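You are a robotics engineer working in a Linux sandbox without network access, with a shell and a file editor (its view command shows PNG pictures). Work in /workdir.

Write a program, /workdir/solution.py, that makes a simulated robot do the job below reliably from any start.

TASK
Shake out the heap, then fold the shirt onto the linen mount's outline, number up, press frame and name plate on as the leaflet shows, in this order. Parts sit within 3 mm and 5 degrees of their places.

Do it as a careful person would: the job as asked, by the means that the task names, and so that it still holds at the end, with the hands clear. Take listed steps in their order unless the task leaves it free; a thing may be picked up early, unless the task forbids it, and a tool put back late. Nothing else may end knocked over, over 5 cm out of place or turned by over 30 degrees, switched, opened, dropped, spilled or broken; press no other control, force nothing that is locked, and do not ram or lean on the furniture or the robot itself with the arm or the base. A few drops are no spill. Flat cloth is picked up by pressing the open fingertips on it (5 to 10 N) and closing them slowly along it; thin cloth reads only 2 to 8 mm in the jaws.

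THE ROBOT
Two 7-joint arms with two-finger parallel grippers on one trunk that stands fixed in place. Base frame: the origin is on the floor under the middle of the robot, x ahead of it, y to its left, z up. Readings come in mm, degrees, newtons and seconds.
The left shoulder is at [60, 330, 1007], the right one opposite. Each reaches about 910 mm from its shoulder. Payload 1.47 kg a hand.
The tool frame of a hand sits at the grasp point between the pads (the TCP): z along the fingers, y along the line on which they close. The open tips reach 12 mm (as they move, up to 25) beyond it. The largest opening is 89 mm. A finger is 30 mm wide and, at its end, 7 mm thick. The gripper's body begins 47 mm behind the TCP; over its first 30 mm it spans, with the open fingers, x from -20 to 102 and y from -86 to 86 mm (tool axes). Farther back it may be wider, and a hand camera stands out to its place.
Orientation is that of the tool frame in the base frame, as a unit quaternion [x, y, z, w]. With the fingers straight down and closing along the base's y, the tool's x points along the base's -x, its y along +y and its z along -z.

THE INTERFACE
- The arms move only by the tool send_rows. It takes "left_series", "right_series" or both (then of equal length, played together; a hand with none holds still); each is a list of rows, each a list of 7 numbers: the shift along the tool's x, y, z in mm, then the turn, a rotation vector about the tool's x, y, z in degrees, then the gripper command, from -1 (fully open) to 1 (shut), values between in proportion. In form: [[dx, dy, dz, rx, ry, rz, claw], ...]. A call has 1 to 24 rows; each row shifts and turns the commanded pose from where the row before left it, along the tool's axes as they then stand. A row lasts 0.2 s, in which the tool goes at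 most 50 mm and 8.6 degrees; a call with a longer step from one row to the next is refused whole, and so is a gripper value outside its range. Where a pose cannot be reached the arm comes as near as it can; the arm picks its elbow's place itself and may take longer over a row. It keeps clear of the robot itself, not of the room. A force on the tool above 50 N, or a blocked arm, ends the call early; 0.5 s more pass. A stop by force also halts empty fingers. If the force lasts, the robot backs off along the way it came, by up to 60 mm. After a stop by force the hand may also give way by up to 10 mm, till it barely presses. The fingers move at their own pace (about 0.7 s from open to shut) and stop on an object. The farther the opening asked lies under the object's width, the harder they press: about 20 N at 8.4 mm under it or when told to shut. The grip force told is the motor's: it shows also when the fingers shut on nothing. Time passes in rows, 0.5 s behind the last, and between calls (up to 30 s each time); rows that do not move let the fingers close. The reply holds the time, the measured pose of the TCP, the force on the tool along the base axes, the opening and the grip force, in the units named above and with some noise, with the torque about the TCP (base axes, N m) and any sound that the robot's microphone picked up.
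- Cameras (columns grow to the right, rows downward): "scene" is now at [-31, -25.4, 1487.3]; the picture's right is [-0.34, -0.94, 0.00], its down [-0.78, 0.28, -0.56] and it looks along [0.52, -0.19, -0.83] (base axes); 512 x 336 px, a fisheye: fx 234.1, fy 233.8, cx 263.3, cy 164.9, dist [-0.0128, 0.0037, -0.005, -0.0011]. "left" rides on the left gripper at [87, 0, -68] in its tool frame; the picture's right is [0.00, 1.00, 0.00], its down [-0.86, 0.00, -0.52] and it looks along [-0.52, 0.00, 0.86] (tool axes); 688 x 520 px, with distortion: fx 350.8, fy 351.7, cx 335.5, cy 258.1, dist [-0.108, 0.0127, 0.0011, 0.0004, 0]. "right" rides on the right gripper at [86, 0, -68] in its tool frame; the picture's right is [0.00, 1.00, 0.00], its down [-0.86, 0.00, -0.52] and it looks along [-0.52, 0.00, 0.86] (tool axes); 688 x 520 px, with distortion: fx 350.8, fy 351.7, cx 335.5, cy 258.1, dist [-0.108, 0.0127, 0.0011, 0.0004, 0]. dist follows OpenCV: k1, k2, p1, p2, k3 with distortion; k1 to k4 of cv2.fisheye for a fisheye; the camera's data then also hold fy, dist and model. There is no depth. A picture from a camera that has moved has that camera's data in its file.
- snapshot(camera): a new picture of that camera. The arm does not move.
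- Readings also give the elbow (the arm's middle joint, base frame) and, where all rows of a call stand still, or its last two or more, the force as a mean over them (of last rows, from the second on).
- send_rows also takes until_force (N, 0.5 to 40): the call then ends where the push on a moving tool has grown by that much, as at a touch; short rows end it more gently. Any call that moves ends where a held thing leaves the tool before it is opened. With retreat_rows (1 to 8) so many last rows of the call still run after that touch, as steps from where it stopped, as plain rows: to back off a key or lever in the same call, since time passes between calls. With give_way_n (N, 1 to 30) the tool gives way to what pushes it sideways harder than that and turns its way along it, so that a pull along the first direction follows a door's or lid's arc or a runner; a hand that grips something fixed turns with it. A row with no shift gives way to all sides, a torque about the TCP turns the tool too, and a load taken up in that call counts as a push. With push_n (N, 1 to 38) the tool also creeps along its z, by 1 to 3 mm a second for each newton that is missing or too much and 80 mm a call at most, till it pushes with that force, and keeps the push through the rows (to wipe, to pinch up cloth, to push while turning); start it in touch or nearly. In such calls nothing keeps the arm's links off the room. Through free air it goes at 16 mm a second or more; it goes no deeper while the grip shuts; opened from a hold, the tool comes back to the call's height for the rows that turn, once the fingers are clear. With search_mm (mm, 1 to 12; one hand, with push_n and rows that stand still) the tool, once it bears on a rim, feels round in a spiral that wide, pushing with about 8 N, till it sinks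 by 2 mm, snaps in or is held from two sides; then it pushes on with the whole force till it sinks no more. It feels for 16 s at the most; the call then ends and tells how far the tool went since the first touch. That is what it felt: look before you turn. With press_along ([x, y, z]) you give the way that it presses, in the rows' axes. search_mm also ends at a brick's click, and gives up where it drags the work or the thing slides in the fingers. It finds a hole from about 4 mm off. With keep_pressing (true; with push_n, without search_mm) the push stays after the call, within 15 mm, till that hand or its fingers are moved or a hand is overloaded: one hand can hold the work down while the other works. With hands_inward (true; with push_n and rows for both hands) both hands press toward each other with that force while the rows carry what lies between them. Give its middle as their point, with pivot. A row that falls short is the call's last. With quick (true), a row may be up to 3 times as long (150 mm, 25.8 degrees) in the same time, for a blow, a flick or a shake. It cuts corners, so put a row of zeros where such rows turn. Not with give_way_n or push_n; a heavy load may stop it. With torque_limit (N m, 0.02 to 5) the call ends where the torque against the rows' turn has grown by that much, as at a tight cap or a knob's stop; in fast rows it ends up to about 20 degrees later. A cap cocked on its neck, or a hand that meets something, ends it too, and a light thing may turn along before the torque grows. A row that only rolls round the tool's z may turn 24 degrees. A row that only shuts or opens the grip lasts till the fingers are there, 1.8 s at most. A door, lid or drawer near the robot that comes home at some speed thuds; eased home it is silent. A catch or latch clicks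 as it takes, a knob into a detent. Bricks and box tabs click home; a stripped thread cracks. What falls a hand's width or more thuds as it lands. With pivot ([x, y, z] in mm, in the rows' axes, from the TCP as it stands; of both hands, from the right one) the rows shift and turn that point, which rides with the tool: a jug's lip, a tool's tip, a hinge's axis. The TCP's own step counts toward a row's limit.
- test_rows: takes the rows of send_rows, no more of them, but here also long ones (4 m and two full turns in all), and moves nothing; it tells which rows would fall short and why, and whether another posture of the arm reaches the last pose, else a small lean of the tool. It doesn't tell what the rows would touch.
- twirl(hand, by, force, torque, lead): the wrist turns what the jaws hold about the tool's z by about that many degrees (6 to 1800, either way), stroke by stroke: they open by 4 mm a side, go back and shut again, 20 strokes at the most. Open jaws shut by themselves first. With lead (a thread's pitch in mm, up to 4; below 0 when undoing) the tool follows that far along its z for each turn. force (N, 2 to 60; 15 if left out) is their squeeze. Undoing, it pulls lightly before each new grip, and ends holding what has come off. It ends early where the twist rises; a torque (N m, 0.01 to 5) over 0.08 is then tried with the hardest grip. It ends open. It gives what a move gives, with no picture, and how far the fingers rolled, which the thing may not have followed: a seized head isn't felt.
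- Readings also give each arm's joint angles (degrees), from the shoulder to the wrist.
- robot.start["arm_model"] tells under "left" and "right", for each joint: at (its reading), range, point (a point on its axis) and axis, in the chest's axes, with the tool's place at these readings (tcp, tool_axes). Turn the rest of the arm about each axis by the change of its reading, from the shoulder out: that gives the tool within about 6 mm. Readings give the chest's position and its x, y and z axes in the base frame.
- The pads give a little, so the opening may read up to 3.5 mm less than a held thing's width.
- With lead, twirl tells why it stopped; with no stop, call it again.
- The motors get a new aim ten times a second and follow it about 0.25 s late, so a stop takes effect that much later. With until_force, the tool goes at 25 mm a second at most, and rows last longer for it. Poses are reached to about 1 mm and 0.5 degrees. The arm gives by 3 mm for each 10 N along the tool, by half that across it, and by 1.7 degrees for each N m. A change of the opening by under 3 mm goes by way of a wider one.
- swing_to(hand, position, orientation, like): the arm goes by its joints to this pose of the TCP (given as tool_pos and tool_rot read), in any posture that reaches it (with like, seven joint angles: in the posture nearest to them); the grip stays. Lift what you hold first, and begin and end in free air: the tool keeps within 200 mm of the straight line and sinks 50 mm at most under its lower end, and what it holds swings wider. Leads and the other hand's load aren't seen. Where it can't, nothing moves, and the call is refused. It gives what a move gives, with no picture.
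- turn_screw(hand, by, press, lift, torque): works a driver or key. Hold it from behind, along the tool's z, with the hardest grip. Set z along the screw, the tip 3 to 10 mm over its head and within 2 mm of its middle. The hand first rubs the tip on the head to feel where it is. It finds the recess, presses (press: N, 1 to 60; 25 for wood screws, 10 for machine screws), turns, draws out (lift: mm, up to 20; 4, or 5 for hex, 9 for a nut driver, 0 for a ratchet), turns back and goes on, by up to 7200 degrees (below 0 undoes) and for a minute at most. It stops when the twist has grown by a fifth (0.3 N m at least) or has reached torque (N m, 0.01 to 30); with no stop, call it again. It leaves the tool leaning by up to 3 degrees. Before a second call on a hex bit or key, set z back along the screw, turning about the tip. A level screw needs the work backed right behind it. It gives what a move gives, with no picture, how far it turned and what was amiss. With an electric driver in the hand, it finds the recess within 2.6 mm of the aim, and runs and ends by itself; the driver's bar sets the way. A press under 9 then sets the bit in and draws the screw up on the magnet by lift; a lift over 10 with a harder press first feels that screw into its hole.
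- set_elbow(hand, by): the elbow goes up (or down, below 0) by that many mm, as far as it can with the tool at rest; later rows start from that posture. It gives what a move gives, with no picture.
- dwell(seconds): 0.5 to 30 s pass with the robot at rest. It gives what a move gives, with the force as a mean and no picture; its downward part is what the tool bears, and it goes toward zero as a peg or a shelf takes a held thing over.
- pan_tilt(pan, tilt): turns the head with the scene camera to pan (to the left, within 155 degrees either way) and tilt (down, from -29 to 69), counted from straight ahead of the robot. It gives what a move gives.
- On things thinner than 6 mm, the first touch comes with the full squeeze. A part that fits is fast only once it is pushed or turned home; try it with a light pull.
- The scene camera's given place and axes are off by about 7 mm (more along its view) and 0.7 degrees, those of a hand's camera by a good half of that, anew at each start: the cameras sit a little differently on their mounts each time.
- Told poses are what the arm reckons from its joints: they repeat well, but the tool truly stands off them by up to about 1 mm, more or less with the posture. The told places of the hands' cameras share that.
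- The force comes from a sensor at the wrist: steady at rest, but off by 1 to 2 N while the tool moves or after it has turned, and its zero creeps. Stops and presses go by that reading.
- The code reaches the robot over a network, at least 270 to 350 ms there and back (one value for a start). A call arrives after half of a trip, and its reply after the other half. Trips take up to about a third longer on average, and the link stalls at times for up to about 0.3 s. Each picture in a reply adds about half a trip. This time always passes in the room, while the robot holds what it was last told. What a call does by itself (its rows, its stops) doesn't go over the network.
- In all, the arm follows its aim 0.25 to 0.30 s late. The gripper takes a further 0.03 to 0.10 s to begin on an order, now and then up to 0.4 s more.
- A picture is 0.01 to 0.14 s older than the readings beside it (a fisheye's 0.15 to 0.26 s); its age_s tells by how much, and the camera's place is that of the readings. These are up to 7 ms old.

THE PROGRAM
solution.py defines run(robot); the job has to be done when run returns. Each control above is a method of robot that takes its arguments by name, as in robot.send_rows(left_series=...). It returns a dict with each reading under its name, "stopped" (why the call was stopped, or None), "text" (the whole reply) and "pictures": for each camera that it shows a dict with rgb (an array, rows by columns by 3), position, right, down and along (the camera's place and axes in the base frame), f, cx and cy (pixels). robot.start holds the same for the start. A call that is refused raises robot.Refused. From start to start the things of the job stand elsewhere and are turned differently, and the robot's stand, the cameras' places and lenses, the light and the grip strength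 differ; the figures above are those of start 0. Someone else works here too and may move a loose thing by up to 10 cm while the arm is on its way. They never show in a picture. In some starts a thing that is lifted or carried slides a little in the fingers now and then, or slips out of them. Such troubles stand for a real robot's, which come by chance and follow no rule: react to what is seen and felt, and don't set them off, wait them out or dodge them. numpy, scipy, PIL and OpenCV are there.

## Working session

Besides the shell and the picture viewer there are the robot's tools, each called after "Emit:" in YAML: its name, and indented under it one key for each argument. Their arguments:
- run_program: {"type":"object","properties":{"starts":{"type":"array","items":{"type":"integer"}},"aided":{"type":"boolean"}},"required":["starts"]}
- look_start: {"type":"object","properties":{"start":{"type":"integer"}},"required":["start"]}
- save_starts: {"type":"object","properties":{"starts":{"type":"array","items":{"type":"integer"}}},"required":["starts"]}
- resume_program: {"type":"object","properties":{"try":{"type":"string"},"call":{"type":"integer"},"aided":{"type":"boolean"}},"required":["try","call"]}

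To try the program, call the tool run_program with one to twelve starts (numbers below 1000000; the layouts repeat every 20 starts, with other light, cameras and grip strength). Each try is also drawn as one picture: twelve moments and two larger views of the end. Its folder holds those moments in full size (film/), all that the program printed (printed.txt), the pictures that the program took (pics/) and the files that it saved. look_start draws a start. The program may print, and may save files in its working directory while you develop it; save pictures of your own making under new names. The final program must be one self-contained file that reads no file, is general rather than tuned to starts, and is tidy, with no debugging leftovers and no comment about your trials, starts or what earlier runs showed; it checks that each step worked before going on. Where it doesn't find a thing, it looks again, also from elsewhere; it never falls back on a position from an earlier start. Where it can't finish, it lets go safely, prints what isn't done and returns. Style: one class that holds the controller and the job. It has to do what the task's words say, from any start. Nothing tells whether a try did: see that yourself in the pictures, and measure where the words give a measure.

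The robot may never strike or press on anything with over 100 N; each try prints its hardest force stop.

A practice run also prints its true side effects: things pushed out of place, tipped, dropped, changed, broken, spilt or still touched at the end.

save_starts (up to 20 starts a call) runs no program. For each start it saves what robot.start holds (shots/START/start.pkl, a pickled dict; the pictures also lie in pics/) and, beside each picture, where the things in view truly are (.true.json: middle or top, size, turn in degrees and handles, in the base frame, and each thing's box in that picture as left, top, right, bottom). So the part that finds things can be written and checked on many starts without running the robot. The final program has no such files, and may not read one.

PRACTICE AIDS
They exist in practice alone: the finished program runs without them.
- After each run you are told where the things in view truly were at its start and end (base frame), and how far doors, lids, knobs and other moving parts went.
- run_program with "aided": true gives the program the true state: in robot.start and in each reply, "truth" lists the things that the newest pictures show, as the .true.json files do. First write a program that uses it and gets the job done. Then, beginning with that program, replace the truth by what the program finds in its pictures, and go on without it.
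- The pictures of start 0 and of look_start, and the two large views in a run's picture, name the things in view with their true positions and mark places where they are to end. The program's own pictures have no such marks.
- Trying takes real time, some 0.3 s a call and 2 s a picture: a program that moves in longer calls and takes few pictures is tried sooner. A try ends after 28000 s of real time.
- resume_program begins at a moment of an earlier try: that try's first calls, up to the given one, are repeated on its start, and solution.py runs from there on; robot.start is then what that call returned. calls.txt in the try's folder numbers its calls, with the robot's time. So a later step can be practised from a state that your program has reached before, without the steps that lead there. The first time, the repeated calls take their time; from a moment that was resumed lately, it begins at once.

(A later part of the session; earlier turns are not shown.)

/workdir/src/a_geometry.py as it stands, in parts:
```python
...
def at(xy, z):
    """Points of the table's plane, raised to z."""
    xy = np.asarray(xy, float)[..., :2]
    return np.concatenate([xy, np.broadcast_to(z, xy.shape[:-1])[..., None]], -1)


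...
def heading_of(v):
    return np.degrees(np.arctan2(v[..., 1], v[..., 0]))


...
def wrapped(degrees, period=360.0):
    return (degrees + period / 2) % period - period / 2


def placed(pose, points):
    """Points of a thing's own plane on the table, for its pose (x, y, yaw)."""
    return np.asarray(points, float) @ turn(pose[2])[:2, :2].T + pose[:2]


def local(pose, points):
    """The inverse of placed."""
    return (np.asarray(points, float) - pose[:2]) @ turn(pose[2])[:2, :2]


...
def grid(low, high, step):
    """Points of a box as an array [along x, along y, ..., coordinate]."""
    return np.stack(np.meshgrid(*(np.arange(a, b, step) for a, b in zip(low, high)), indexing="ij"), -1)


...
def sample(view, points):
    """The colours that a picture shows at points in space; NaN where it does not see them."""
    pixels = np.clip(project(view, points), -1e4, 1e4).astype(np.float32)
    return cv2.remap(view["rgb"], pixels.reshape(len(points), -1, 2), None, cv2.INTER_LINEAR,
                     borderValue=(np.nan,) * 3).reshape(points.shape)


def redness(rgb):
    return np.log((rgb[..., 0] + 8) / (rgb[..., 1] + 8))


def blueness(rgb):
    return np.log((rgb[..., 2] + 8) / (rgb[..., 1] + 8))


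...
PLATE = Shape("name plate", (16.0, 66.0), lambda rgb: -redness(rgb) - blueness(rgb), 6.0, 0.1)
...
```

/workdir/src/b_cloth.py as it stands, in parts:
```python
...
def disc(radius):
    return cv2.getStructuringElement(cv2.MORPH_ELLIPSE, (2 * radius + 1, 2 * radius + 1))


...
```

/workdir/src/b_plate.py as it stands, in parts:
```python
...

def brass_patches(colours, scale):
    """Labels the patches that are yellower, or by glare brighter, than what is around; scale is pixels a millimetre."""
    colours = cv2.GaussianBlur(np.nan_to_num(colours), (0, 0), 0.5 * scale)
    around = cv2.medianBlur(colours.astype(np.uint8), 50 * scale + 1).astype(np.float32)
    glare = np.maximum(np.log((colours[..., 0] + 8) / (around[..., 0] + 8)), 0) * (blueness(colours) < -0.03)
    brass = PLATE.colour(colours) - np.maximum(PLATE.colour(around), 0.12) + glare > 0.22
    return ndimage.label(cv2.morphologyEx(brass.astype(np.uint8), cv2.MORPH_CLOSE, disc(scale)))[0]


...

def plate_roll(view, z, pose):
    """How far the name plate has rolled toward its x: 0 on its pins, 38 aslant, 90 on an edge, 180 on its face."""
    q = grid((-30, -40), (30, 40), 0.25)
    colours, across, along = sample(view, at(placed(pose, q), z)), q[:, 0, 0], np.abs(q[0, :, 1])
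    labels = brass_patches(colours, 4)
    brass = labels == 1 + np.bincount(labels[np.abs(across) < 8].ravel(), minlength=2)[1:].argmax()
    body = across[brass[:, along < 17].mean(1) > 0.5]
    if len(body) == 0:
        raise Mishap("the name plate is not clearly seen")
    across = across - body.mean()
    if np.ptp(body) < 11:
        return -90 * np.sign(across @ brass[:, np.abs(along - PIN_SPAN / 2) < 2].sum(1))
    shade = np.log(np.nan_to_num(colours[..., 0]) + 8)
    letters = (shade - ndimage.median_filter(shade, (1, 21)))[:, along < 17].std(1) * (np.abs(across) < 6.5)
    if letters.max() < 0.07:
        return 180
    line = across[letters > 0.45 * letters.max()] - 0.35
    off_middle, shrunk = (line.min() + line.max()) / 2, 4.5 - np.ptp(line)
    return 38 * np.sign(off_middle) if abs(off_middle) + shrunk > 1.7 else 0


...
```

```bash
cd /workdir; cat src/d_shirt.py
```

```text
    # ---- Handling cloth

    def trace(self, view, low, high, thickness=3.0):
        """The shirt as a picture shows it between two corners on the table."""
        points = grid(np.maximum(low, DESK[0]), np.minimum(high, DESK[1]), 2.0)
        cloth, printed = cloth_masks(sample(view, at(points, self.ground(points) + thickness)), 2.0)
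        return Cloth(border(cloth, points), points[cloth], points[printed]) if cloth.sum() > 400 else None

    def see_shirt(self, xy, height=520, thickness=3.0):
        """Looks down at the shirt, expected at xy, from above its middle."""
        self.park()
        for attempt in range(4):
            xy = np.clip(xy, (330, -550), (520, 450))
            view = self.look_down("left" if xy[1] > 0 else "right", xy, height)
            cloth = self.trace(view, xy - 450, xy + 450, thickness) or self.trace(self.look("scene"), *DESK)
            if cloth is None:
                xy = np.array([420, self.lane + 300 * (-1) ** attempt])
                continue
            middle = (cloth.edge.min(0) + cloth.edge.max(0)) / 2
            if cloth.edge[:, 0].max() > xy[0] + 0.44 * height:
                middle[0] = max(middle[0], xy[0] + 61)
            if attempt > 1 or np.all(np.abs(np.clip(middle, (330, -550), (520, 450)) - xy) < (60, 130)):
                return cloth
            xy = middle
        raise Mishap("the shirt is not found")

    def see_hanging(self, hands):
        """How far the shirt seems to hang below the hands, and the area of print that faces the robot."""
        top = np.mean([self.tips(hand) for hand in hands], 0)
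        plane = grid((top[1] - 200, self.table + 20), (top[1] + 200, top[2]), 3.0)
        cloth, printed = cloth_masks(sample(self.look("scene"), np.insert(plane, 0, top[0], axis=-1)), 3.0)
        if not cloth.any():
            raise Mishap("the shirt did not come up")
        return top[2] - plane[cloth][:, 1].min(), 9 * printed.sum()

    def hampered(self, spots):
        """Tells at which places the frame, the pad's steps or the table's ends are in a pinch's way."""
        return ((np.abs(beyond(self.frame, FRAME.size, spots)) < 15) | (np.abs(beyond(self.mount, PAD.size, spots) + 12) < 36)
                | (spots[..., 0] > DESK[1][0] - 45) | (spots[..., 0] < DESK[0][0] + 45))

    def pinch(self, spots, headings=None, gap=40.0, lean=0.0):
        """Presses the open fingertips on the cloth and closes them slowly; lean sets the wrists apart."""
        poses = {}
        for hand, spot in spots.items():
            floor = self.ground(spot + grid((-20, -20), (21, 21), 20)).max()
            pose = self.reach(hand, at(spot, floor + 6), (headings or {}).get(hand), (0, lean * SIDE[hand]), gap, level=True)
            poses[hand] = moved(pose, Z * FINGER / 2 * abs(np.sin(np.radians(pose.lean))))
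        self.plan({hand: moved(pose, 110 * Z) for hand, pose in poses.items()}, 90)
        self.plan({hand: moved(pose, 12 * Z) for hand, pose in poses.items()})
        for _ in range(2):
            self.move(poses)
            self.plan(poses, rows=2)
            self.plan(self.shifted(poses, gap=0.0), rows=4)
            self.move(self.shifted(poses), push_n=6)
            poses = {hand: pose._replace(gap=gap + 25) for hand, pose in poses.items() if not self.holds(hand)}
            if not poses:
                return
            self.plan(self.shifted(poses, 20 * Z))
            self.plan(self.shifted(poses, gap=gap + 25), rows=3)
        raise Mishap("the fingers closed on nothing")

    def pinch_pair(self, left, right, gap=40.0, lean=0.0):
        """Pinches two places, closing across the line between them."""
        spots, across = {"left": left, "right": right}, 90 + wrapped(heading_of(left - right) - 90)
        outward = {"left": across, "right": across - 180}
        headings = {hand: outward[hand] - 180 * SIDE[hand] * (outward[hand] * SIDE[hand] > 150) for hand in HANDS}
        self.park()
        self.pinch(spots, headings, gap, lean)
        self.grip_turn = {hand: self.aim[hand].heading - across for hand in HANDS}

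    def in_line(self, middle, height, span, across=90.0, lean=0.0):
        """Poses for both hands that hold an edge; across is the heading from the right hand to the left."""
        return {hand: self.reach(hand, at(middle + SIDE[hand] * span / 2 * toward(across), self.table + height),
                                 across + self.grip_turn[hand], (0, lean * SIDE[hand])) for hand in HANDS}

    def span(self):
        return np.linalg.norm(self.tips("left") - self.tips("right"))

    def shake(self, hands, rise):
        for by in (rise, -rise, rise, -rise):
            self.plan(self.shifted(hands, by * Z), 140)
        self.move(self.shifted(hands), rows=2)

    def release(self, hands, away=(0.0, 0.0), brush=0.0):
        """Opens the fingers, giving way so that they do not push the cloth, brushes its ridge over and lifts them off."""
        self.plan(self.shifted(hands, at(away, 0.0), gap=32.0), rows=2)
        self.plan(self.shifted(hands, at(brush * unit(away), 0.0)), 15)
        self.plan(self.shifted(hands, at(away, 25.0)), 15)
        self.lift_off(hands, 110)

    def put_cloth_down(self):
        """Lowers whatever cloth is held, lets go and takes the hands away."""
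        self.halt()
        holding = [hand for hand in HANDS if self.holds(hand) and self.tips(hand)[2] > self.table + 130]
        with suppress(Mishap):
            if len(holding) == 1:
                self.plan(self.resting([OTHER[holding[0]]]), 90)
                self.plan({hand: self.reach(hand, at((430, self.lane), self.tips(hand)[2])) for hand in holding}, 60)
            self.move({hand: self.reach(hand, at(self.tips(hand), self.table + 120), self.aim[hand].heading) for hand in holding})
        with suppress(Mishap):
            self.release(HANDS)
            self.play()
        self.park()

    # ---- Shaking out

    def pick_tip(self, edge, distance):
        """The spot to pinch at the edge's farthest corner that the fingers can get at."""
        spots = edge + 16 * bends(edge, 30)[1]
        return spots[tip(edge, distance - 300 * self.hampered(spots))]

    def dangle(self, hand):
        """Shakes the shirt in one hand, then trails it on the table; the other hand pinches its lowest corner."""
        side, other = SIDE[hand], OTHER[hand]
        under = np.array([430.0, side * max(side * self.lane - 150, -130)])
        self.lift_off([hand], 180)
        self.plan({hand: self.reach(hand, at(under, self.table + 600), tilt=(0, 45 * side))} | self.resting([other]), 80)
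        self.shake([hand], -130)
        length = self.see_hanging([hand])[0] - 35
        end = under + (0, side * 300)
        self.plan({hand: self.reach(hand, at(under, self.table + length + 20), tilt=(0, 35 * side))}, 70)
        self.plan({hand: self.reach(hand, at(end, self.table + max(length - 230, 120)), tilt=(0, 15 * side))}, 55)
        self.plan({other: self.reach(other, at(under, self.table + 240), gap=89.0, level=True)}, 100)
        self.move(self.shifted([other]))
        cloth = self.trace(self.look(other), under - 260, under + 260)
        if cloth is None:
            raise Mishap("the shirt's lowest corner is not seen")
        self.pinch({other: self.pick_tip(cloth.edge, -side * cloth.edge[:, 1])})
        return length

    def untangle(self, cloth):
        """Passes the shirt from hand to hand by its lowest corner, till both hold it at its full length."""
        spot = self.pick_tip(cloth.edge, np.linalg.norm(cloth.edge - cloth.points.mean(0), axis=1))
        hand = "left" if spot[1] > self.lane / 2 else "right"
        self.park()
        self.pinch({hand: spot})
        for passes in range(5):
            if self.dangle(hand) > 425 - 15 * max(passes - 2, 0) or passes == 4:
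                break
            self.plan(self.shifted([hand], gap=50.0), rows=2)
            self.plan(self.shifted([hand], (0, 60 * SIDE[hand], 50)) | self.shifted([OTHER[hand]], 60 * Z), 80)
            hand = OTHER[hand]
        self.grip_turn = {"left": 0.0, "right": -180.0}

    def stretch_and_lay(self):
        """Pulls the two held corners apart, shakes the shirt and draws it out on the table."""
        span = self.span()
        self.plan({hand: moved(self.aim[hand], Z * max(self.table + 150 - self.aim[hand].place[2], 0)) for hand in HANDS}, 60)
        self.plan(self.in_line((360, self.lane), 410, span, lean=20), 70)
        self.move(self.shifted(HANDS))
        self.move({hand: moved(self.aim[hand], SIDE[hand] * (540 - span) / 2 * Y) for hand in HANDS}, 10, until_force=3)
        span = self.span() - 8
        self.plan(self.in_line((360, self.lane), 410, span, lean=20))
        self.shake(HANDS, 120)
        self.plan(self.in_line((250, self.lane), 360, span, lean=20), 60)
        self.plan(self.in_line((615, self.lane), 110, span), 60)
        self.plan(self.in_line((640, self.lane), 20, span - 20))
        self.release(HANDS)

    def far_corners(self, edge):
        """The corner that hung lowest and the held one farthest from it, if these lie far enough apart."""
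        ends = [self.pick_tip(edge, side * edge[:, 1] + edge[:, 0] / 2) for side in (1, -1)]
        depth = (edge - ends[0]) @ toward(heading_of(ends[0] - ends[1]) + 90)
        apart = np.max([np.linalg.norm(edge - end, axis=1) for end in ends], 0)
        low = self.pick_tip(edge, apart - 1000 * (depth < 0.7 * depth.max()))
        far = max(ends, key=lambda end: np.linalg.norm(end - low))
        return [low, far] if depth.max() > 150 and np.linalg.norm(far - low) > 340 else None

    def hem_spots(self, edge):
        """The places to pinch at the hem's corners, if it shows."""
        hem = find_hem(edge)
        if hem is None:
            return None
        first, second = edge[list(hem)]
        along = unit(second - first)
        inward = toward(heading_of(along) + 90)
        return [first + 18 * along + 14 * inward, second - 18 * along + 14 * inward]

    def hang_by_hem(self, left, right):
        """Lifts the shirt by its hem and shakes it; tells whether the number faces the robot."""
        self.pinch_pair(left, right)
        span = np.linalg.norm(left - right)
        self.plan(self.shifted(HANDS, 150 * Z), 60)
        self.plan(self.in_line((360, self.lane), 530, span, lean=10), 70)
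        self.shake(HANDS, -100)
        return self.see_hanging(HANDS)[1] > 500

    def swap_hands(self):
        """Lays the hem down lengthwise, and gives the places where each hand takes the other's corner."""
        span, rim = self.span(), self.mount[1] - PAD.size[1] / 2
        self.plan(self.in_line((430, rim), 470, span, 45.0, 15), 70)
        self.plan(self.in_line((450, rim + 110), 380, span, 0.0, 20), 70)
        self.plan(self.in_line((450, rim - 170), 22, span, 0.0, 20), 60)
        self.release(HANDS, (0, -8))
        spots = self.hem_spots(self.see_shirt(np.array([450, rim - 50])).edge)
        if spots is None:
            raise Mishap("the hem is not seen")
        return sorted(spots, key=lambda spot: spot[0])

    def turn_sleeves_back(self):
        """Trails the hanging shirt's back on the table, so that its sleeves do not curl under its front."""
        span = self.span()
        self.plan(self.in_line((540, self.lane), 440, span, lean=10), 60)
        self.plan(self.in_line((270, self.lane), 150, span), 55)
        self.plan(self.in_line((250, self.lane), 480, span, lean=10), 55)

    def lay_face_down(self):
        """Draws the hanging shirt out beside the mount, the collar toward the robot and a sleeve on the linen."""
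        span, lane = self.span(), self.mount[1] - PAD.size[1] / 2 - 105
        self.plan(self.in_line((215, lane), 455, span, lean=10), 50)
        self.plan(self.shifted(HANDS), rows=2)
        self.plan(self.in_line((650, lane), 45, span), 60)
        self.plan(self.in_line((670, lane), 12, span), 20)
        self.release(HANDS, (8, 0), self.hem_brush)

    def flat_pose(self, cloth, shoulders):
        """The pose of the hem, if the shirt lies spread out face down with its shoulders at least that wide."""
        far = np.percentile(cloth.points[:, 0], 98)
        guess = (far + 8, cloth.points[cloth.points[:, 0] > far - 150, 1].mean(), 180.0)
        pose, width, stray = fit_body(cloth.edge, guess, HEM, 200)
        length, collar = extent(cloth, pose)
        if abs(width - HEM) > 25 or stray > 12 or length < LENGTH - 55 or abs(collar) > 35 or abs(pose[2] - 180) > 15:
            return None
        pose[2] += np.degrees(collar / length)
        narrowest = min(side_edge(cloth, pose, side, [length - 65])[0] for side in (1, -1))
        return pose if len(cloth.print) < 100 and narrowest > shoulders else None

    def shake_out(self):
        """Brings the shirt from any state to lie flat; gives its outline and the pose of its hem."""
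        where, done = np.array([440, self.lane]), []
        for _ in range(16):
            cloth = self.see_shirt(where)
            where, hem = np.array([480, self.lane + 40]), self.hem_spots(cloth.edge)
            pose = self.flat_pose(cloth, self.shoulders - 15 * done.count("hem"))
            if pose is not None and "hem" in done:
                return cloth, pose
            try:
                if hem and done[-3:] != ["hem"] * 3 and done[-2:] != ["hem", "mishap"]:
                    done.append("hem")
                    if self.hang_by_hem(*sorted(hem, key=lambda spot: -spot[1])):
                        self.hang_by_hem(*self.swap_hands())
                    else:
                        self.turn_sleeves_back()
                    self.lay_face_down()
                    continue
                corners_apart = done[-1:] in (["untangle"], ["corners"]) and done[-2:] != ["corners"] * 2 and self.far_corners(cloth.edge)
                if corners_apart:
                    done.append("corners")
                    self.pinch_pair(*sorted(corners_apart, key=lambda spot: -spot[1]))
                else:
                    done.append("untangle")
                    self.untangle(cloth)
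                self.stretch_and_lay()
            except Mishap:
                done.append("mishap")
                self.put_cloth_down()
        raise Mishap("the shirt does not come to lie flat")

    # ---- Folding

    def fold_over(self, targets, tilt, rest, arc):
        """Carries pinched edges over, sets them down and lets go; arc holds pairs of a share of the way and a rise."""
        starts = {hand: self.aim[hand] for hand in targets}
        ends = {hand: self.reach(hand, at(target, self.ground(target) + rest), starts[hand].heading, tilt[hand])
                for hand, target in targets.items()}
        for k in range(len(arc[min(targets)])):
            self.plan({hand: moved(between(starts[hand], ends[hand], arc[hand][k][0]), arc[hand][k][1] * Z) for hand in targets}, 30)
        self.plan(ends, 20)
        way = np.mean([unit((ends[hand].place - starts[hand].place)[:2]) for hand in targets], 0)
        self.release(targets, 5 * way)

    def fold_side(self, cloth, pose, side):
        """Folds a sleeve and its side in; side is 1 for the one on the robot's left."""
        hand = "left" if side > 0 else "right"
        cross, length = OTHER[hand], extent(cloth, pose)[0]

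        def spot(along, out):
            return placed(pose, (along, -side * out))

        along = {hand: 34.0, cross: length - 118}
        out = {h: side_edge(cloth, pose, side, [along[h]])[0] - 17 for h in HANDS}
        while out[cross] > 150 and beyond(self.frame, FRAME.size, spot(along[cross], out[cross])) < 82:
            out[cross] -= 3
        self.park()
        self.pinch({cross: spot(along[cross], out[cross])}, {cross: 0.0})
        climbed = self.ground(spot(along[cross], out[cross])) - self.table
        self.plan(self.shifted([cross], 15 * Z), 15)
        aside = at(spot(along[cross], min(out[cross] - 15, 160)), self.table + 50 + climbed / 2)
        self.plan({cross: self.reach(cross, aside, self.aim[cross].heading, (0, -35 * side))}, 30)
        self.pinch({hand: spot(along[hand], out[hand])}, {hand: 0.0})
        out[cross] += climbed / 3
        self.fold_over({h: spot(along[h], FOLDED[1] + self.side_slack - out[h]) for h in HANDS},
                       {hand: (0, -10 * side), cross: (0, -25 * side)}, 15,
                       {hand: ((0.1, 18), (0.4, 32), (0.75, 22)), cross: ((0.2, 35), (0.45, 42), (0.8, 22))})

    def tuck_in(self, pose, side):
        """Draws a folded side farther in where it stands out."""
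        for tucks in range(4):
            cloth = self.see_shirt(placed(pose, (LENGTH / 2, 0)), thickness=7)
            places = np.arange(15, extent(cloth, pose)[0] - 20, 10)
            edge = side_edge(cloth, pose, side, places)
            self.note("edge", edge.round().astype(int).tolist())
            excess = edge.max() - FOLDED[1] / 2
            if excess < 10 or tucks == 3:
                break
            hand = "left" if placed(pose, (0, 0))[1] + 200 * side > 0 else "right"
            along = np.clip(np.average(places, weights=np.maximum(edge - edge.max() + 6, 0) * (np.abs(places - places[edge.argmax()]) < 60)), 25, places[-1] - 15)
            start = edge.max() - 28
            self.park()
            self.pinch({hand: placed(pose, (along, -side * start))}, {hand: 0.0}, gap=30.0)
            self.fold_over({hand: placed(pose, (along, -side * (start - 1.6 * excess)))}, {hand: (0, 0)}, 15, {hand: ((0.3, 12), (0.7, 12))})
        self.require(excess < 14 and np.percentile(edge, 30) > FOLDED[1] / 2 - 16, "a side is not folded straight")
        return cloth

    def fold_hem(self, cloth, pose):
        """Folds the hem up to the collar."""
        length = extent(cloth, pose)[0]
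        start = local(pose, cloth.edge)[:, 0].clip(-40, 40)
        start = np.percentile(start[start < 40], 35) + 14
        out = {hand: SIDE[hand] * (side_edge(cloth, pose, SIDE[hand], [start + 15])[0] - 26) for hand in HANDS}
        self.pinch_pair(*(placed(pose, (start, -out[hand])) for hand in HANDS), lean=12)
        end = 2 * (length - FOLDED[0]) - start + self.hem_slack
        self.fold_over({hand: placed(pose, (end, -out[hand])) for hand in HANDS}, {hand: (0, 12 * SIDE[hand]) for hand in HANDS}, 24,
                       dict.fromkeys(HANDS, ((0.12, 75), (0.4, 135), (0.65, 128), (0.9, 62))))

    def see_packet(self, xy, heading):
        """The folded shirt's outline, the pose of its fold with x toward the collar, its length and its width."""
        cloth = self.see_shirt(xy, 420, thickness=12)
        along = cloth.edge @ toward(heading)
        middle = (cloth.edge.min(0) + cloth.edge.max(0)) / 2
        guess = middle + toward(heading) * (np.percentile(along, 8) - middle @ toward(heading))
        pose, width, _ = fit_body(cloth.edge, (*guess, heading), FOLDED[1], 170)
        return cloth, pose, extent(cloth, pose)[0], width

    def lay_on_mount(self, fold, length, width, target):
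        """Lifts the folded shirt by its fold and draws it onto the mount, collar first, so that the number comes up."""
        span, hang, side = width - 54, length - 25, np.sign(toward(fold[2])[0])
        self.pinch_pair(*(placed(fold, (self.fold_inset, side * SIDE[hand] * span / 2)) for hand in HANDS), gap=self.fold_gap, lean=12)
        floor, across = self.ground(fold[:2]) - self.table, 90 + wrapped(fold[2], 180)
        for along, rise in ((0.15, 0.35), (0.5, 0.78), (0.85, 1.05)):
            self.plan(self.in_line(placed(fold, (self.fold_inset + along * hang, 0)), floor + rise * hang, span, across, 12), 35)
        self.plan(self.in_line(placed(fold, (length - 20, 0)), LINEN_TOP + hang + 45, span, across, 12), 35)
        across, touch = 90 + target[2], length / 2 + 15
        self.plan(self.in_line(placed(target, (touch, 0)), LINEN_TOP + hang + 45, span, across, 12), 35)
        self.move(self.shifted(HANDS), rows=3)
        self.film("hang")
        for along, rise in ((0.03, 1.05), (0.2, 0.85), (0.6, 0.5), (0.92, 0.17)):
            self.plan(self.in_line(placed(target, (touch - along * hang, 0)), LINEN_TOP + rise * hang, span, across, 12), 30)
        self.plan(self.in_line(placed(target, (20 - length / 2, 0)), LINEN_TOP + 12, span, across, 12), 15)
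        self.release(HANDS, -5 * toward(target[2]), self.fold_brush)

    def mount_shirt(self):
        """Shakes the shirt out, folds it as the leaflet shows and lays it within the mount's outline."""
        cloth, pose = self.shake_out()
        for side in (-1, 1):
            self.fold_side(cloth, pose, side)
            cloth = self.tuck_in(pose, side)
        self.fold_hem(cloth, pose)
        cloth, fold, length, width = self.see_packet(placed(pose, (0.75 * LENGTH, 0)), pose[2])
        self.require(abs(length - FOLDED[0]) < 22 and abs(width - FOLDED[1]) < 22, "the folded shirt has not the outline's size")
        self.check_mount()
        target = self.mount.copy()
        for _ in range(3):
            self.lay_on_mount(fold, length, width, target)
            cloth, fold, length, width = self.see_packet(self.mount[:2], self.mount[2])
            self.require(abs(length - FOLDED[0]) < 22 and abs(width - FOLDED[1]) < 22 and len(cloth.print) > 150, "the fold came apart")
            q = local(self.mount, cloth.edge)
            off = np.array([*(q.min(0) + q.max(0)) / 2, fold[2] - self.mount[2]])
            self.note("off", off.round(1), "size", np.ptp(q, axis=0).round(), "out", beyond(self.mount, FOLDED, cloth.edge).max().round(1))
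            if beyond(self.mount, FOLDED, cloth.edge).max() < 12 and np.all(np.abs(off) < (12, 12, 5)):
                return
            target = target - 0.7 * off
        raise Mishap("the shirt does not lie within the outline")
```

```bash
cd /workdir; cat dev/hooks.py dev/t4.py dev/t5.py dev/build.sh; cat /tmp/p.py; cat dev/sheet.py dev/lg.py dev/pick.py dev/stages.py
```

```text
# ======== development hooks ========
import os, re, time, pickle, traceback
class Dev(ShirtFramer):
    CAP = 1e9
    search_push = 5
    hem_brush, fold_brush, fold_inset, fold_gap, side_slack, hem_slack, shoulders = 0, 0, 14, 40.0, 4, 0, 150
    def __init__(self, robot):
        super().__init__(robot)
        m = re.search(r"start(\d+)", os.getcwd())
        self.sid = int(m.group(1)) if m else -1
        self.logf, self.t0, self.k, self.stack, self.truth = open("log.txt", "a"), time.time(), 0, [], {}
        for name in dir(ShirtFramer):
            if name[0] != "_" and name not in QUIET and callable(getattr(ShirtFramer, name)):
                setattr(self, name, self.traced(name, getattr(self, name)))
    def note(self, *a): print(*a, file=self.logf, flush=True)
    def brief(self, v):
        if isinstance(v, Cloth): return f"Cloth(A={len(v.points)*4/100:.0f},print={len(v.print)*4})"
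        if isinstance(v, np.ndarray): return str(np.round(v, 1).tolist()) if v.size < 13 else f"arr{v.shape}"
        if isinstance(v, dict): return "view" if "rgb" in v else "{" + ",".join(f"{k}:{self.brief(x)}" for k, x in v.items()) + "}"
        if isinstance(v, (list, tuple)): return "(" + ",".join(map(self.brief, v)) + ")"
        if isinstance(v, float): return f"{v:.1f}"
        return getattr(v, "__name__", None) or str(v)
    def traced(self, name, f):
        def g(*a, **kw):
            self.note(" " * len(self.stack) + f"> {name}{self.brief(a)} {self.brief(kw) if kw else ''}"); self.stack.append(name)
            try: r = f(*a, **kw)
            except Mishap as e:
                self.note(" " * len(self.stack) + f"! {name}: {e}"); raise
            finally: self.stack.pop()
            if r is not None: self.note(" " * len(self.stack) + f"< {name} = {self.brief(r)}")
            return r
        return g
    def keep(self, r):
        for t in r.get("truth") or []: self.truth[t["name"]] = t
    def call(self, control, **kw):
        if time.time() - self.t0 > self.CAP:
            self.note("TIME CAP"); raise SystemExit
        try: super().call(control, **kw)
        except Mishap as e:
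            self.note("      REFUSED", control, self.brief({k: v for k, v in kw.items() if "series" not in k}), e); raise
        self.k += 1
        r = self.reading; self.keep(r)
        opts = {k: v for k, v in kw.items() if "series" not in k and k not in ("orientation", "like", "position")}
        n = max([len(v) for k, v in kw.items() if "series" in k] + [0])
        s = f"      #{self.k} {control} {n} {self.brief(opts)} t={r['clock']} real={time.time()-self.t0:.0f}"
        for h in HANDS:
            if h + "_series" in kw or kw.get("hand") == h:
                p = np.array(r[h + "_tool_pos"]); a = self.aim[h]
                s += f"\n         {h[0]} {np.round(p).astype(int).tolist()} h{a.heading:.0f} l{a.lean:.0f} r{a.roll:.0f} e{np.round(p - self.sent[h][0],1).tolist()} F{r[h+'_force']} g{r[h+'_finger_gap']}/{r[h+'_finger_force']:.0f} q{np.round(r[h+'_joint angles']).astype(int).tolist()} el{np.round(r[h+'_elbow']).astype(int).tolist()}"
        extra = [l for l in r["text"].split("\n") if not re.match(r"(clock|left_|right_|chest|head|left joints|right joints)", l)]
        if extra: s += "\n         TEXT " + " | ".join(extra)[:400]
        self.note(s)
    def look(self, camera):
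        snap = self.robot.snapshot
        class Tap:
            def snapshot(_, camera):
                self.shot = snap(camera=camera); return self.shot
        robot, self.robot = self.robot, Tap()
        try: view = super().look(camera)
        finally: self.robot = robot
        self.k += 1; self.keep(self.shot)
        tag = "-".join([s for s in self.stack if s not in ("run", "look_down", "see_shirt", "see_hanging", "locate")][-1:])
        name = f"p{self.k:03d}_{tag}_{camera[0]}"
        cv2.imwrite(name + ".png", np.asarray(self.shot["pictures"][camera]["rgb"])[:, :, ::-1])
        pickle.dump(dict(view={k: v for k, v in view.items() if k != "rgb"}, truth=self.shot.get("truth"), aim={h: tuple(p) for h, p in self.aim.items()},
                         mount=self.mount, frame=self.frame, rim=self.rim, lane=self.lane, table=self.table, offset=self.offset), open(name + ".pkl", "wb"))
        t = [t for t in self.shot.get("truth") or [] if t["name"] == "blue team shirt"]
        self.note("      pic", name, *([np.array(t[0]["own_corners"] + [t[0]["neck"]]).astype(int).tolist(), {k: v for k, v in t[0].items() if k not in ("name", "centre", "corners", "own_corners", "neck", "box")}] if t else []))
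        for t in self.shot.get("truth") or []:
            if t["name"] in ("glazed box frame", "name plate", "box frame board", "linen mount") and {"fit_frame", "fit_plate", "stand_plate", "press_plate", "examine_plate"} & set(self.stack):
                self.note("        true", t["name"], t["centre"], t["yaw"] + 90, t["tilt"], t["foot_top_z"])
        return view
    def film(self, tag):
        self.stack.append(tag); self.look("scene"); self.stack.pop()
QUIET = "swing park hampered lift_off on_rails astride halt persist pick_tip call measured holds plan row play move take_up_pose shifted ground reach tips resting look look_down in_line span trace shake release note require found feel_down".split()
def run(robot):
    job = Trial(robot)
    try: job.run()
    except SystemExit: pass
    except Exception:
        job.note(traceback.format_exc()); print("CRASH")
class Trial(Dev):
    CAP = 4500
    def require(self, fact, complaint):
        if not fact: self.note("REQUIRE FAILED", complaint)
    def run(self):
        k = ORDER.index(self.sid) if self.sid in ORDER else 0
        self.hem_brush = (0, 25)[k % 2]
        self.fold_inset, self.fold_gap = ((14, 40.0), (20, 56.0))[k // 2 % 2]
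        self.fold_brush = (0, 20, 0)[k // 4]
        self.note("VARIANT", self.hem_brush, self.fold_inset, self.fold_gap, self.fold_brush)
        self.note(self.persist(self.survey, self.halt, 3))
        m = self.persist(self.mount_shirt, self.put_cloth_down, 1)
        if m and time.time() - self.t0 < 3000:
            self.note("AGAIN", m); m = self.persist(self.mount_shirt, self.put_cloth_down, 1)
        print("shirt", m); self.note("RESULT", m)
        if m and "within" not in str(m): return
        for step in (self.fit_frame, self.fit_plate):
            m = self.persist(step, self.set_down, 4)
            print(step.__name__, m); self.note("RESULT", m)
            if m: break
ORDER = [40, 41, 42, 45, 46, 47, 48, 49, 51, 53, 56, 59]
ORDER = list(range(60, 72))
class Trial(Dev):
    CAP = 2000
    def aside(self):
        for _ in range(3):
            try:
                cloth = self.see_shirt(np.array([440, self.lane]))
                self.park(); spot = cloth.points.mean(0)
                self.move({"left": self.reach("left", at(spot, self.table + 130), gap=60.0, level=True)}, 90)
                self.move(self.shifted(["left"], -100 * Z), 20)
                self.plan(self.shifted(["left"], gap=0.0), rows=4)
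                self.lift_off(["left"], 330)
                self.plan({"left": self.reach("left", at((660, self.mount[1] + 10), self.table + 380))}, 70)
                self.plan(self.shifted(["left"]), rows=2)
                self.plan({"left": self.reach("left", at((690, self.mount[1] + 10), self.table + 60))}, 70)
                self.release(["left"]); self.park()
                break
            except Mishap: self.put_cloth_down()
    def heard(self):
        m = re.search(r"heard: (.*)", self.reading["text"]); return m.group(1) if m else ""
    def over(self, hand, q, top):
        spot = np.array([*placed(self.frame, q), self.frame[2]])
        if hand == "right" or q[0] < -100: pose = self.astride(hand, spot, top + 8)
        else: pose = Pose(at(spot, top + 8 + 28.7), 90.0, 30.0 * 0 + 15, 0.0, 0.0)
        if self.aim[hand].place[2] > top + 200: self.swing(hand, moved(pose, 110 * Z))
        else: self.plan({hand: moved(self.aim[hand], 40 * Z)}); self.plan({hand: moved(pose, 45 * Z)})
        self.move({hand: pose}, 12)
        self.move(self.shifted([hand], -22 * Z), 1, until_force=1.5)
    def down(self, hand): return (-axes_of(self.aim[hand])[2]).tolist()
    def ramp(self, tag, hand, q, top, forces, stop):
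        self.over(hand, q, top); out = [("touch", self.heard())]
        for f in forces:
            if stop in out[-1][1]: break
            self.move(self.shifted([hand]), rows=3, push_n=f, press_along=self.down(hand))
            out.append((f, self.heard()))
        self.move(self.shifted([hand], 12 * Z), 4)
        out.append(("off", self.heard()))
        self.note("RAMP", tag, [o for o in out if o[1]], "up to", out[-2][0])
    def hold(self, q, top, force):
        self.over("left", q, top)
        self.move(self.shifted(["left"]), rows=3, push_n=force, press_along=self.down("left"), keep_pressing=True)
        self.note("RAMP hold", q, force, self.heard())
    def press_plate(self, hand, seat):
        rim = self.table + self.rim
        self.note("RAMP inserted", hand, self.heard(), self.clicked)
        self.plan(self.shifted([hand], gap=30.0), rows=3)
        self.plan(self.shifted([hand], 16 * Z), 8)
        self.move(self.shifted([hand], gap=0.0), rows=4)
        self.ramp("plate", hand, (-137, 0), rim + 6, (2, 3, 4, 5, 6, 8, 10, 12, 15, 18, 22, 26, 30), "pop")
        if hand == "left": self.park()
        order = [("glass", "right", (0, 0), rim - GLASS), ("plate", hand, (-137, 0), rim + 6)][::1 if self.sid % 2 else -1]
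        for tag, h, q, top in order:
            self.park([OTHER[h]])
            self.ramp(tag + " after", h, q, top, (2, 3, 4, 5, 6, 8, 10, 12), "snap")
        self.park([OTHER[hand]])
        self.over(hand, (-137, 0), rim + 6)
        self.move(self.shifted([hand], 3 * Z)); self.move(self.shifted([hand], gap=30.0), rows=3)
        self.move(self.shifted([hand], -8 * Z), 2); self.move(self.shifted([hand], gap=0.0), rows=5)
        z0 = self.aim[hand].place[2]
        for f in (2, 2, 2, 3, 4):
            touched = self.move(self.shifted([hand], 6 * Z), 0.5, until_force=f)
            self.note("RAMP pull", f, touched, self.heard(), round(self.aim[hand].place[2] - z0, 1), self.reading[hand + "_force"], self.reading[hand + "_finger_gap"])
            self.look(hand)
            if not touched: break
        self.move(self.shifted([hand], (z0 - self.aim[hand].place[2]) * Z), 1, until_force=3)
        self.open_up([hand]); self.park()
    def run(self):
        k = ORDER.index(self.sid) if self.sid in ORDER else 0
        self.note(self.persist(self.survey, self.halt, 3))
        self.aside()
        m = self.persist(self.fit_frame, self.set_down, 5); self.note("RESULT", m)
        if m: return
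        self.rim = SEAT_TOP + FRAME_HEIGHT; rim = self.table + self.rim
        big = (3, 5, 7, 9, 12, 15, 18, 22, 26, 30)
        def frame_tests():
            self.park()
            for rep in range(2):
                if rep and k % 2: self.hold((90, 60), rim - GLASS, 10)
                self.ramp("rail", "right", (-137, -50), rim, big, "pop")
                if rep and k % 2: self.move(self.shifted(["left"], 30 * Z)); self.park(["left"])
                self.ramp("glass", "right", (0, 0), rim - GLASS, (2, 3, 4, 5, 6, 8, 10, 12, 18, 25), "snap")
            self.park()
        if k < 6: self.note(self.persist(frame_tests, self.set_down, 1))
        def drop(roll):
            hand, floor = self.stand_plate()
            self.pick_plate(hand, floor)
            self.move(self.shifted([hand], 14 * Z), 4)
            spot = np.array([(300, 380, 500)[k % 3], self.mount[1] - (560, 420, 330)[k % 3], (-12, 0, 15, 5)[k % 4]])
            self.plate = spot
            self.move({hand: self.astride(hand, spot, self.table + 50)._replace(roll=roll)}, 30)
            self.move(self.shifted([hand], gap=60.0), rows=3)
            self.park()
        for roll in ((20, -20), (-20, 10), (-8, 25))[k // 4][:1 if k < 6 else 2]:
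            self.note("DROP", self.persist(lambda: drop(roll), self.set_down, 3))
        self.search_push = (3, 5, 8)[k % 3]
        m = self.persist(self.fit_plate, self.set_down, 4)
        print("plate", m); self.note("RESULT", m)
#!/bin/sh
# usage: build.sh trialfile
cd /workdir; cat src/[a-y]_*.py dev/hooks.py "$1" > solution.py; python3 -m py_compile solution.py && wc -l solution.py
import sys; sys.argv=['x']
exec(open('/workdir/dev/sheet.py').read().split("if __name__")[0]); exec(open('/workdir/src/b_plate.py').read())
from collections import Counter
C=Counter(); seen=set()
for f in sorted(glob.glob('/workdir/runs/01[345]_*/p*_plate_?.pkl')):
    v,d=ld2(f); t={x['name']:x for x in d['truth'] or []}; p=t.get('name plate')
    close='find_' not in f; near=v['place'][:2] if not close else np.array(d['aim']['left' if f[-5]=='l' else 'right'][0][:2])
    key=(f[14:25],tuple(near.round(-1)),p and tuple(p['centre']),close)
    if key in seen or (p and p['centre'][2]>840): continue
    seen.add(key)
    z=max(p['foot_top_z'][0],751)+(10 if close else 12) if p else 763
    t0=time.time(); pose=find_brass(v,z,near,20 if close else 110); dt=time.time()-t0
    inview=p is not None and np.abs(near-p['centre'][:2]).max()<110
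    ok=(pose is None and not inview) or (pose is not None and p is not None and np.abs(pose[:2]-p['centre'][:2]).max()<9)
    r=plate_roll(v,z,pose) if close and pose is not None else None
    if r is not None and abs(abs(r)-p['tilt'])>12: ok=False
    C[close,inview,ok]+=1
    if not ok: print(f[14:-4],p and (p['centre'],p['yaw']+90,p['tilt']),None if pose is None else pose.round(1).tolist(),r,round(dt,2))
print(C,dt)
"""usage: sheet.py out cols cell files(pkl)...  hand pictures as top views, scene pictures as they are"""
import sys, pickle, numpy as np, cv2
exec(open('/workdir/dev/tv.py').read())
def ld2(f):
    d=pickle.load(open(f,'rb')); d['view']['rgb']=cv2.imread(f[:-4]+'.png')[:,:,::-1].astype(np.float32); return d['view'],d
def ground(d,xy):
    return 740+np.where(beyond(d['frame'],FRAME.size,xy)<0,83,18*(beyond(d['mount'],PAD.size,xy)<0)+9*(beyond(d['mount'],MOUNT.size,xy)<0))
def tile(f,cell,half=(300,330),marks=True):
    v,d=ld2(f)
    if f[-5]=='s' or d['frame'] is None:
        im=cv2.imread(f[:-4]+'.png'); 
        if f[-5]=='s': im=im[:300,90:420]
        im=cv2.resize(im,(int(2*half[1]/cell),int(2*half[0]/cell)),interpolation=cv2.INTER_CUBIC)
    else:
        c=np.array([468 if half[0]>=290 else v['place'][0],v['place'][1]]); P=grid(c-half,c+half,cell)
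        im=topimg(sample(v,at(P,(ground(d,P) if beyond(d['mount'],PAD.size,c)<0 else 740)+3)))
        s=shirt(d)
        if s is not None and marks:
            for k,p in enumerate(s): cv2.putText(im,'hhssn'[k],tuple(np.add(pix(P,p,cell),(-3,3))),0,0.38,(0,255,255))
    p=f.split('/'); cv2.putText(im,p[-2].split('start')[-1]+' '+p[-1][1:-6],(2,12),0,0.42,(255,255,255),1,cv2.LINE_AA)
    return im
if __name__=='__main__':
    import os
    half=tuple(map(int,os.environ.get('HALF','300,330').split(',')))
    sheet([tile(f,float(sys.argv[3]),half,not os.environ.get('NOMARK')) for f in sys.argv[4:]],sys.argv[1],int(sys.argv[2]))
"""usage: lg.py run start from-regex [n] : compact log"""
import sys,re
L=open(f'/workdir/runs/{sys.argv[1]}_start{sys.argv[2]}/log.txt').read().split('\n')
i=next(k for k,l in enumerate(L) if re.search(sys.argv[3],l))
out=[]
for l in L[i:]:
    l=re.sub(r' +',' ',l); l=re.sub(r'\.0\b','',l); l=l.replace(', ',',')
    l=l.replace('; the commanded pose is now the measured one','').replace("the force on the tool changed by as much as was asked; the commanded pose now lies on the row's line,as far along as the tool got",'TOUCH')
    l=re.sub(r" \{'top_z.*",'',l); l=re.sub(r' real=\d+','',l).replace('send_rows ','').replace('{quick:True}','q').replace(' {} ',' ')
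    if 'pic ' in l: l=' '.join(l.split()[:2])
    if re.match(r' [lr] \[',l): out[-1]+=' |'+l
    else: out.append(l)
print('\n'.join(out[:int(sys.argv[4]) if len(sys.argv)>4 else 60]))
"""pick.py run starts regex : last picture of each group of consecutive pictures whose tag matches"""
import sys,glob,re,os
run,starts,rx=sys.argv[1],sys.argv[2].split(','),sys.argv[3]
for s in starts:
    L=open(f'/workdir/runs/{run}_start{s}/log.txt').read().split('\n'); last=None; out=[]
    for l in L:
        m=re.match(r' +pic (\S+)',l)
        if m: last=m.group(1)
        if re.match(r' *[<!] (see_shirt|see_hanging)',l) or (m and 'see_' not in last and re.search('hang_s|dangle_[lr]',last)):
            if last and re.search(rx,last) and last not in out: out.append(last)
    sl=slice(*[int(v) if v else None for v in sys.argv[4].split(':')]) if len(sys.argv)>4 else slice(None)
    print(' '.join(f'/workdir/runs/{run}_start{s}/{n}.pkl' for n in out[sl]))
"""stages.py run starts out : flat, after each side, packet, on mount"""
import sys,re,pickle,numpy as np,cv2
run,starts,out=sys.argv[1],sys.argv[2].split(','),sys.argv[3]; cell=float(sys.argv[4]) if len(sys.argv)>4 else 1.7
sys.argv=['x']; exec(open('/workdir/dev/sheet.py').read().split("if __name__")[0])
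def top(f,c,half,z):
    v,d=ld2(f); P=grid(np.subtract(c,half),np.add(c,half),cell); im=topimg(sample(v,at(P,z)))
    p=f.split('/'); cv2.putText(im,p[-2].split('start')[-1]+' '+p[-1][1:-6],(2,12),0,0.38,(255,255,255),1,cv2.LINE_AA); return im
rows=[]
for s in starts:
    L=open(f'/workdir/runs/{run}_start{s}/log.txt').read().split('\n'); last=None; seq=[]
    for l in L:
        m=re.match(r' +pic (\S+)',l)
        if m: last=f'/workdir/runs/{run}_start{s}/{m.group(1)}.pkl'
        if re.match(r' *< shake_out',l): seq=[(last,(260,260),743)]
        if re.match(r' *< tuck_in',l): seq.append((last,(260,190 if len(seq)==1 else 130),747))
        if re.match(r' *< see_packet',l): seq.append((last,(260,130),752 if len(seq)==3 else 779))
    ims=[]
    for k,(f,half,z) in enumerate(seq[:7]):
        d=pickle.load(open(f,'rb')); y=d['mount'][1]
        ims.append(top(f,(470 if k<3 else 400,y if k>3 else y-241+(60 if k==1 else 0)),half,z))
    rows.append(np.hstack(ims))
W=max(r.shape[1] for r in rows)
cv2.imwrite(out,np.vstack([np.pad(r,((0,0),(0,W-r.shape[1]),(0,0))) for r in rows]))
```

View /workdir/start0/pics/000_scene.png

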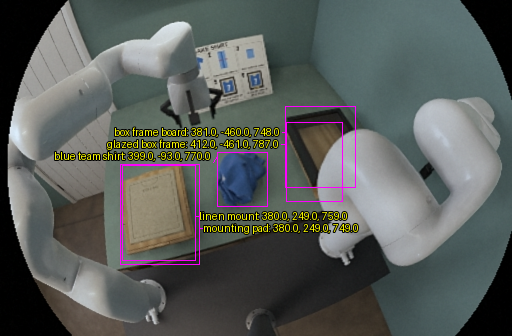

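```bash
cd /workdir; cat > /tmp/edit.py <<'EOF'
import re
s=open('src/b_plate.py').read()
old=s[s.index('def brass_patches'):s.index('def plate_roll')]
new='''def brass_patches(colours, scale, glare=1.0):
    """Labels the patches that are yellower, or by glare brighter, than what is around; scale is pixels a millimetre."""
    colours = cv2.GaussianBlur(np.nan_to_num(colours), (0, 0), 0.5 * scale)
    around = cv2.medianBlur(colours.astype(np.uint8), 50 * scale + 1).astype(np.float32)
    shine = np.maximum(np.log((colours[..., 0] + 8) / (around[..., 0] + 8)), 0) * (blueness(colours) < -0.03)
    brass = PLATE.colour(colours) - np.maximum(PLATE.colour(around), 0.12) + glare * shine > 0.22
    return ndimage.label(cv2.morphologyEx(brass.astype(np.uint8), cv2.MORPH_CLOSE, disc(scale)))[0]


def find_brass(view, z, near, radius):
    """The pose of the name plate near that place, however it lies, or None."""
    points = grid(np.subtract(near[:2], radius + 45), np.add(near[:2], radius + 45), 0.5)
    colours, found, yellowest = sample(view, at(points, z)), None, 0.25
    for glare in (0.0, 1.0):
        labels = brass_patches(colours, 2, glare)
        for label in np.flatnonzero(np.bincount(labels.ravel())[1:] > 1000) + 1:
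            patch, yellow = points[labels == label], np.nanpercentile(-blueness(colours[labels == label]), 95)
            pose = np.array([0, 0, wrapped(heading_of(np.linalg.eigh(np.cov(patch.T))[1][:, 0]), 180)])
            low, high = np.percentile(local(pose, patch), (2, 98), axis=0)
            if high[0] - low[0] < 22 and 52 < high[1] - low[1] < 74 and yellow > yellowest:
                found, yellowest = np.array([*placed(pose, (low + high) / 2), pose[2]]), yellow
                DBG.append((glare, yellow, *(high-low), len(patch), np.nanmedian(redness(colours[labels == label])), np.nanmedian(blueness(colours[labels == label])), np.nanmedian(colours[labels == label][:,0])))
        if found is not None:
            return found
    return None


'''
open('/tmp/b_plate.py','w').write('DBG=[]\n'+s.replace(old,new))
EOF
python3 /tmp/edit.py; sed -e "s#/workdir/src/b_plate.py#/tmp/b_plate.py#" -e "s#t0=time.time();#DBG.clear(); t0=time.time();#" -e "s#    C\[close,inview,ok\]+=1#    C[close,inview,ok]+=1; ALL.append((ok,close,*DBG[-1])) if DBG else None#" -e "s#^C=Counter();#ALL=[]; C=Counter();#" -e "s#r,round(dt,2))#r,np.round(DBG,2).tolist())#" /tmp/p.py > /tmp/p2.py; cat >> /tmp/p2.py <<'EOF'
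A=np.array(ALL,float); np.set_printoptions(suppress=True,precision=2,linewidth=200)
for c in (0,1):
  for g in (0,1):
    B=A[(A[:,0]==1)&(A[:,1]==c)&(A[:,2]==g)]; print(c,g,len(B)); 
    if len(B): print(np.percentile(B[:,3:],(0,5,50,95,100),axis=0))
EOF
python3 /tmp/p2.py
```

```text
015_start63/p216_find_plate_r ([550.0, -51.0, 746.0], 3.0, 180) [207.7, -367.4, 58.8] None [[1.0, 0.46, 15.13, 53.29, 1397.0, -0.01, -0.18, 116.66]]
015_start71/p123_find_plate_r ([496.0, -80.0, 746.0], 9.0, 0) [158.1, -524.4, -3.3] None [[1.0, 0.3, 14.35, 61.16, 2284.0, 0.22, -0.28, 85.06]]
Counter({(False, np.False_, True): 173, (False, np.True_, np.True_): 80, (True, np.True_, np.True_): 68, (False, np.False_, np.False_): 2}) 0.16983509063720703
0 0 52
[[   0.68    4.71   52.3  1048.      0.15   -1.01  124.64]
 [   0.72    8.31   58.44 1463.05    0.18   -0.99  133.38]
 [   0.84   14.38   62.3  3531.5     0.24   -0.72  177.15]
 [   1.19   15.39   63.07 4088.45    0.32   -0.66  222.17]
 [   1.53   15.51   63.47 4093.      0.35   -0.6   248.07]]
0 1 37
[[   0.34    6.62   57.38 1362.      0.02   -0.85  161.66]
 [   0.4     8.46   58.98 1494.8     0.03   -0.6   187.82]
 [   0.59   14.04   60.   3637.      0.12   -0.4   223.6 ]
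 [   0.99   14.52   61.81 3833.8     0.19   -0.17  253.92]
 [   1.04   15.28   64.52 4296.      0.26   -0.14  254.94]]
1 0 65
[[   0.73    7.39   52.79 1310.      0.16   -1.02   96.55]
 [   0.77    8.82   58.21 1522.8     0.18   -1.01  119.91]
 [   0.95   14.82   63.45 3805.      0.24   -0.76  167.72]
 [   1.16   15.62   64.92 4224.8     0.31   -0.68  212.5 ]
 [   1.39   15.91   65.49 4331.      0.35   -0.66  221.65]]
1 1 3
[[   0.73   15.13   61.85 3625.      0.21   -0.69  151.36]
 [   0.74   15.15   62.15 3688.8     0.22   -0.69  155.31]
 [   0.81   15.32   64.86 4263.      0.23   -0.69  190.84]
 [   0.84   15.81   64.99 4454.7     0.23   -0.64  224.95]
 [   0.84   15.86   65.   4476.      0.23   -0.63  228.74]]
```

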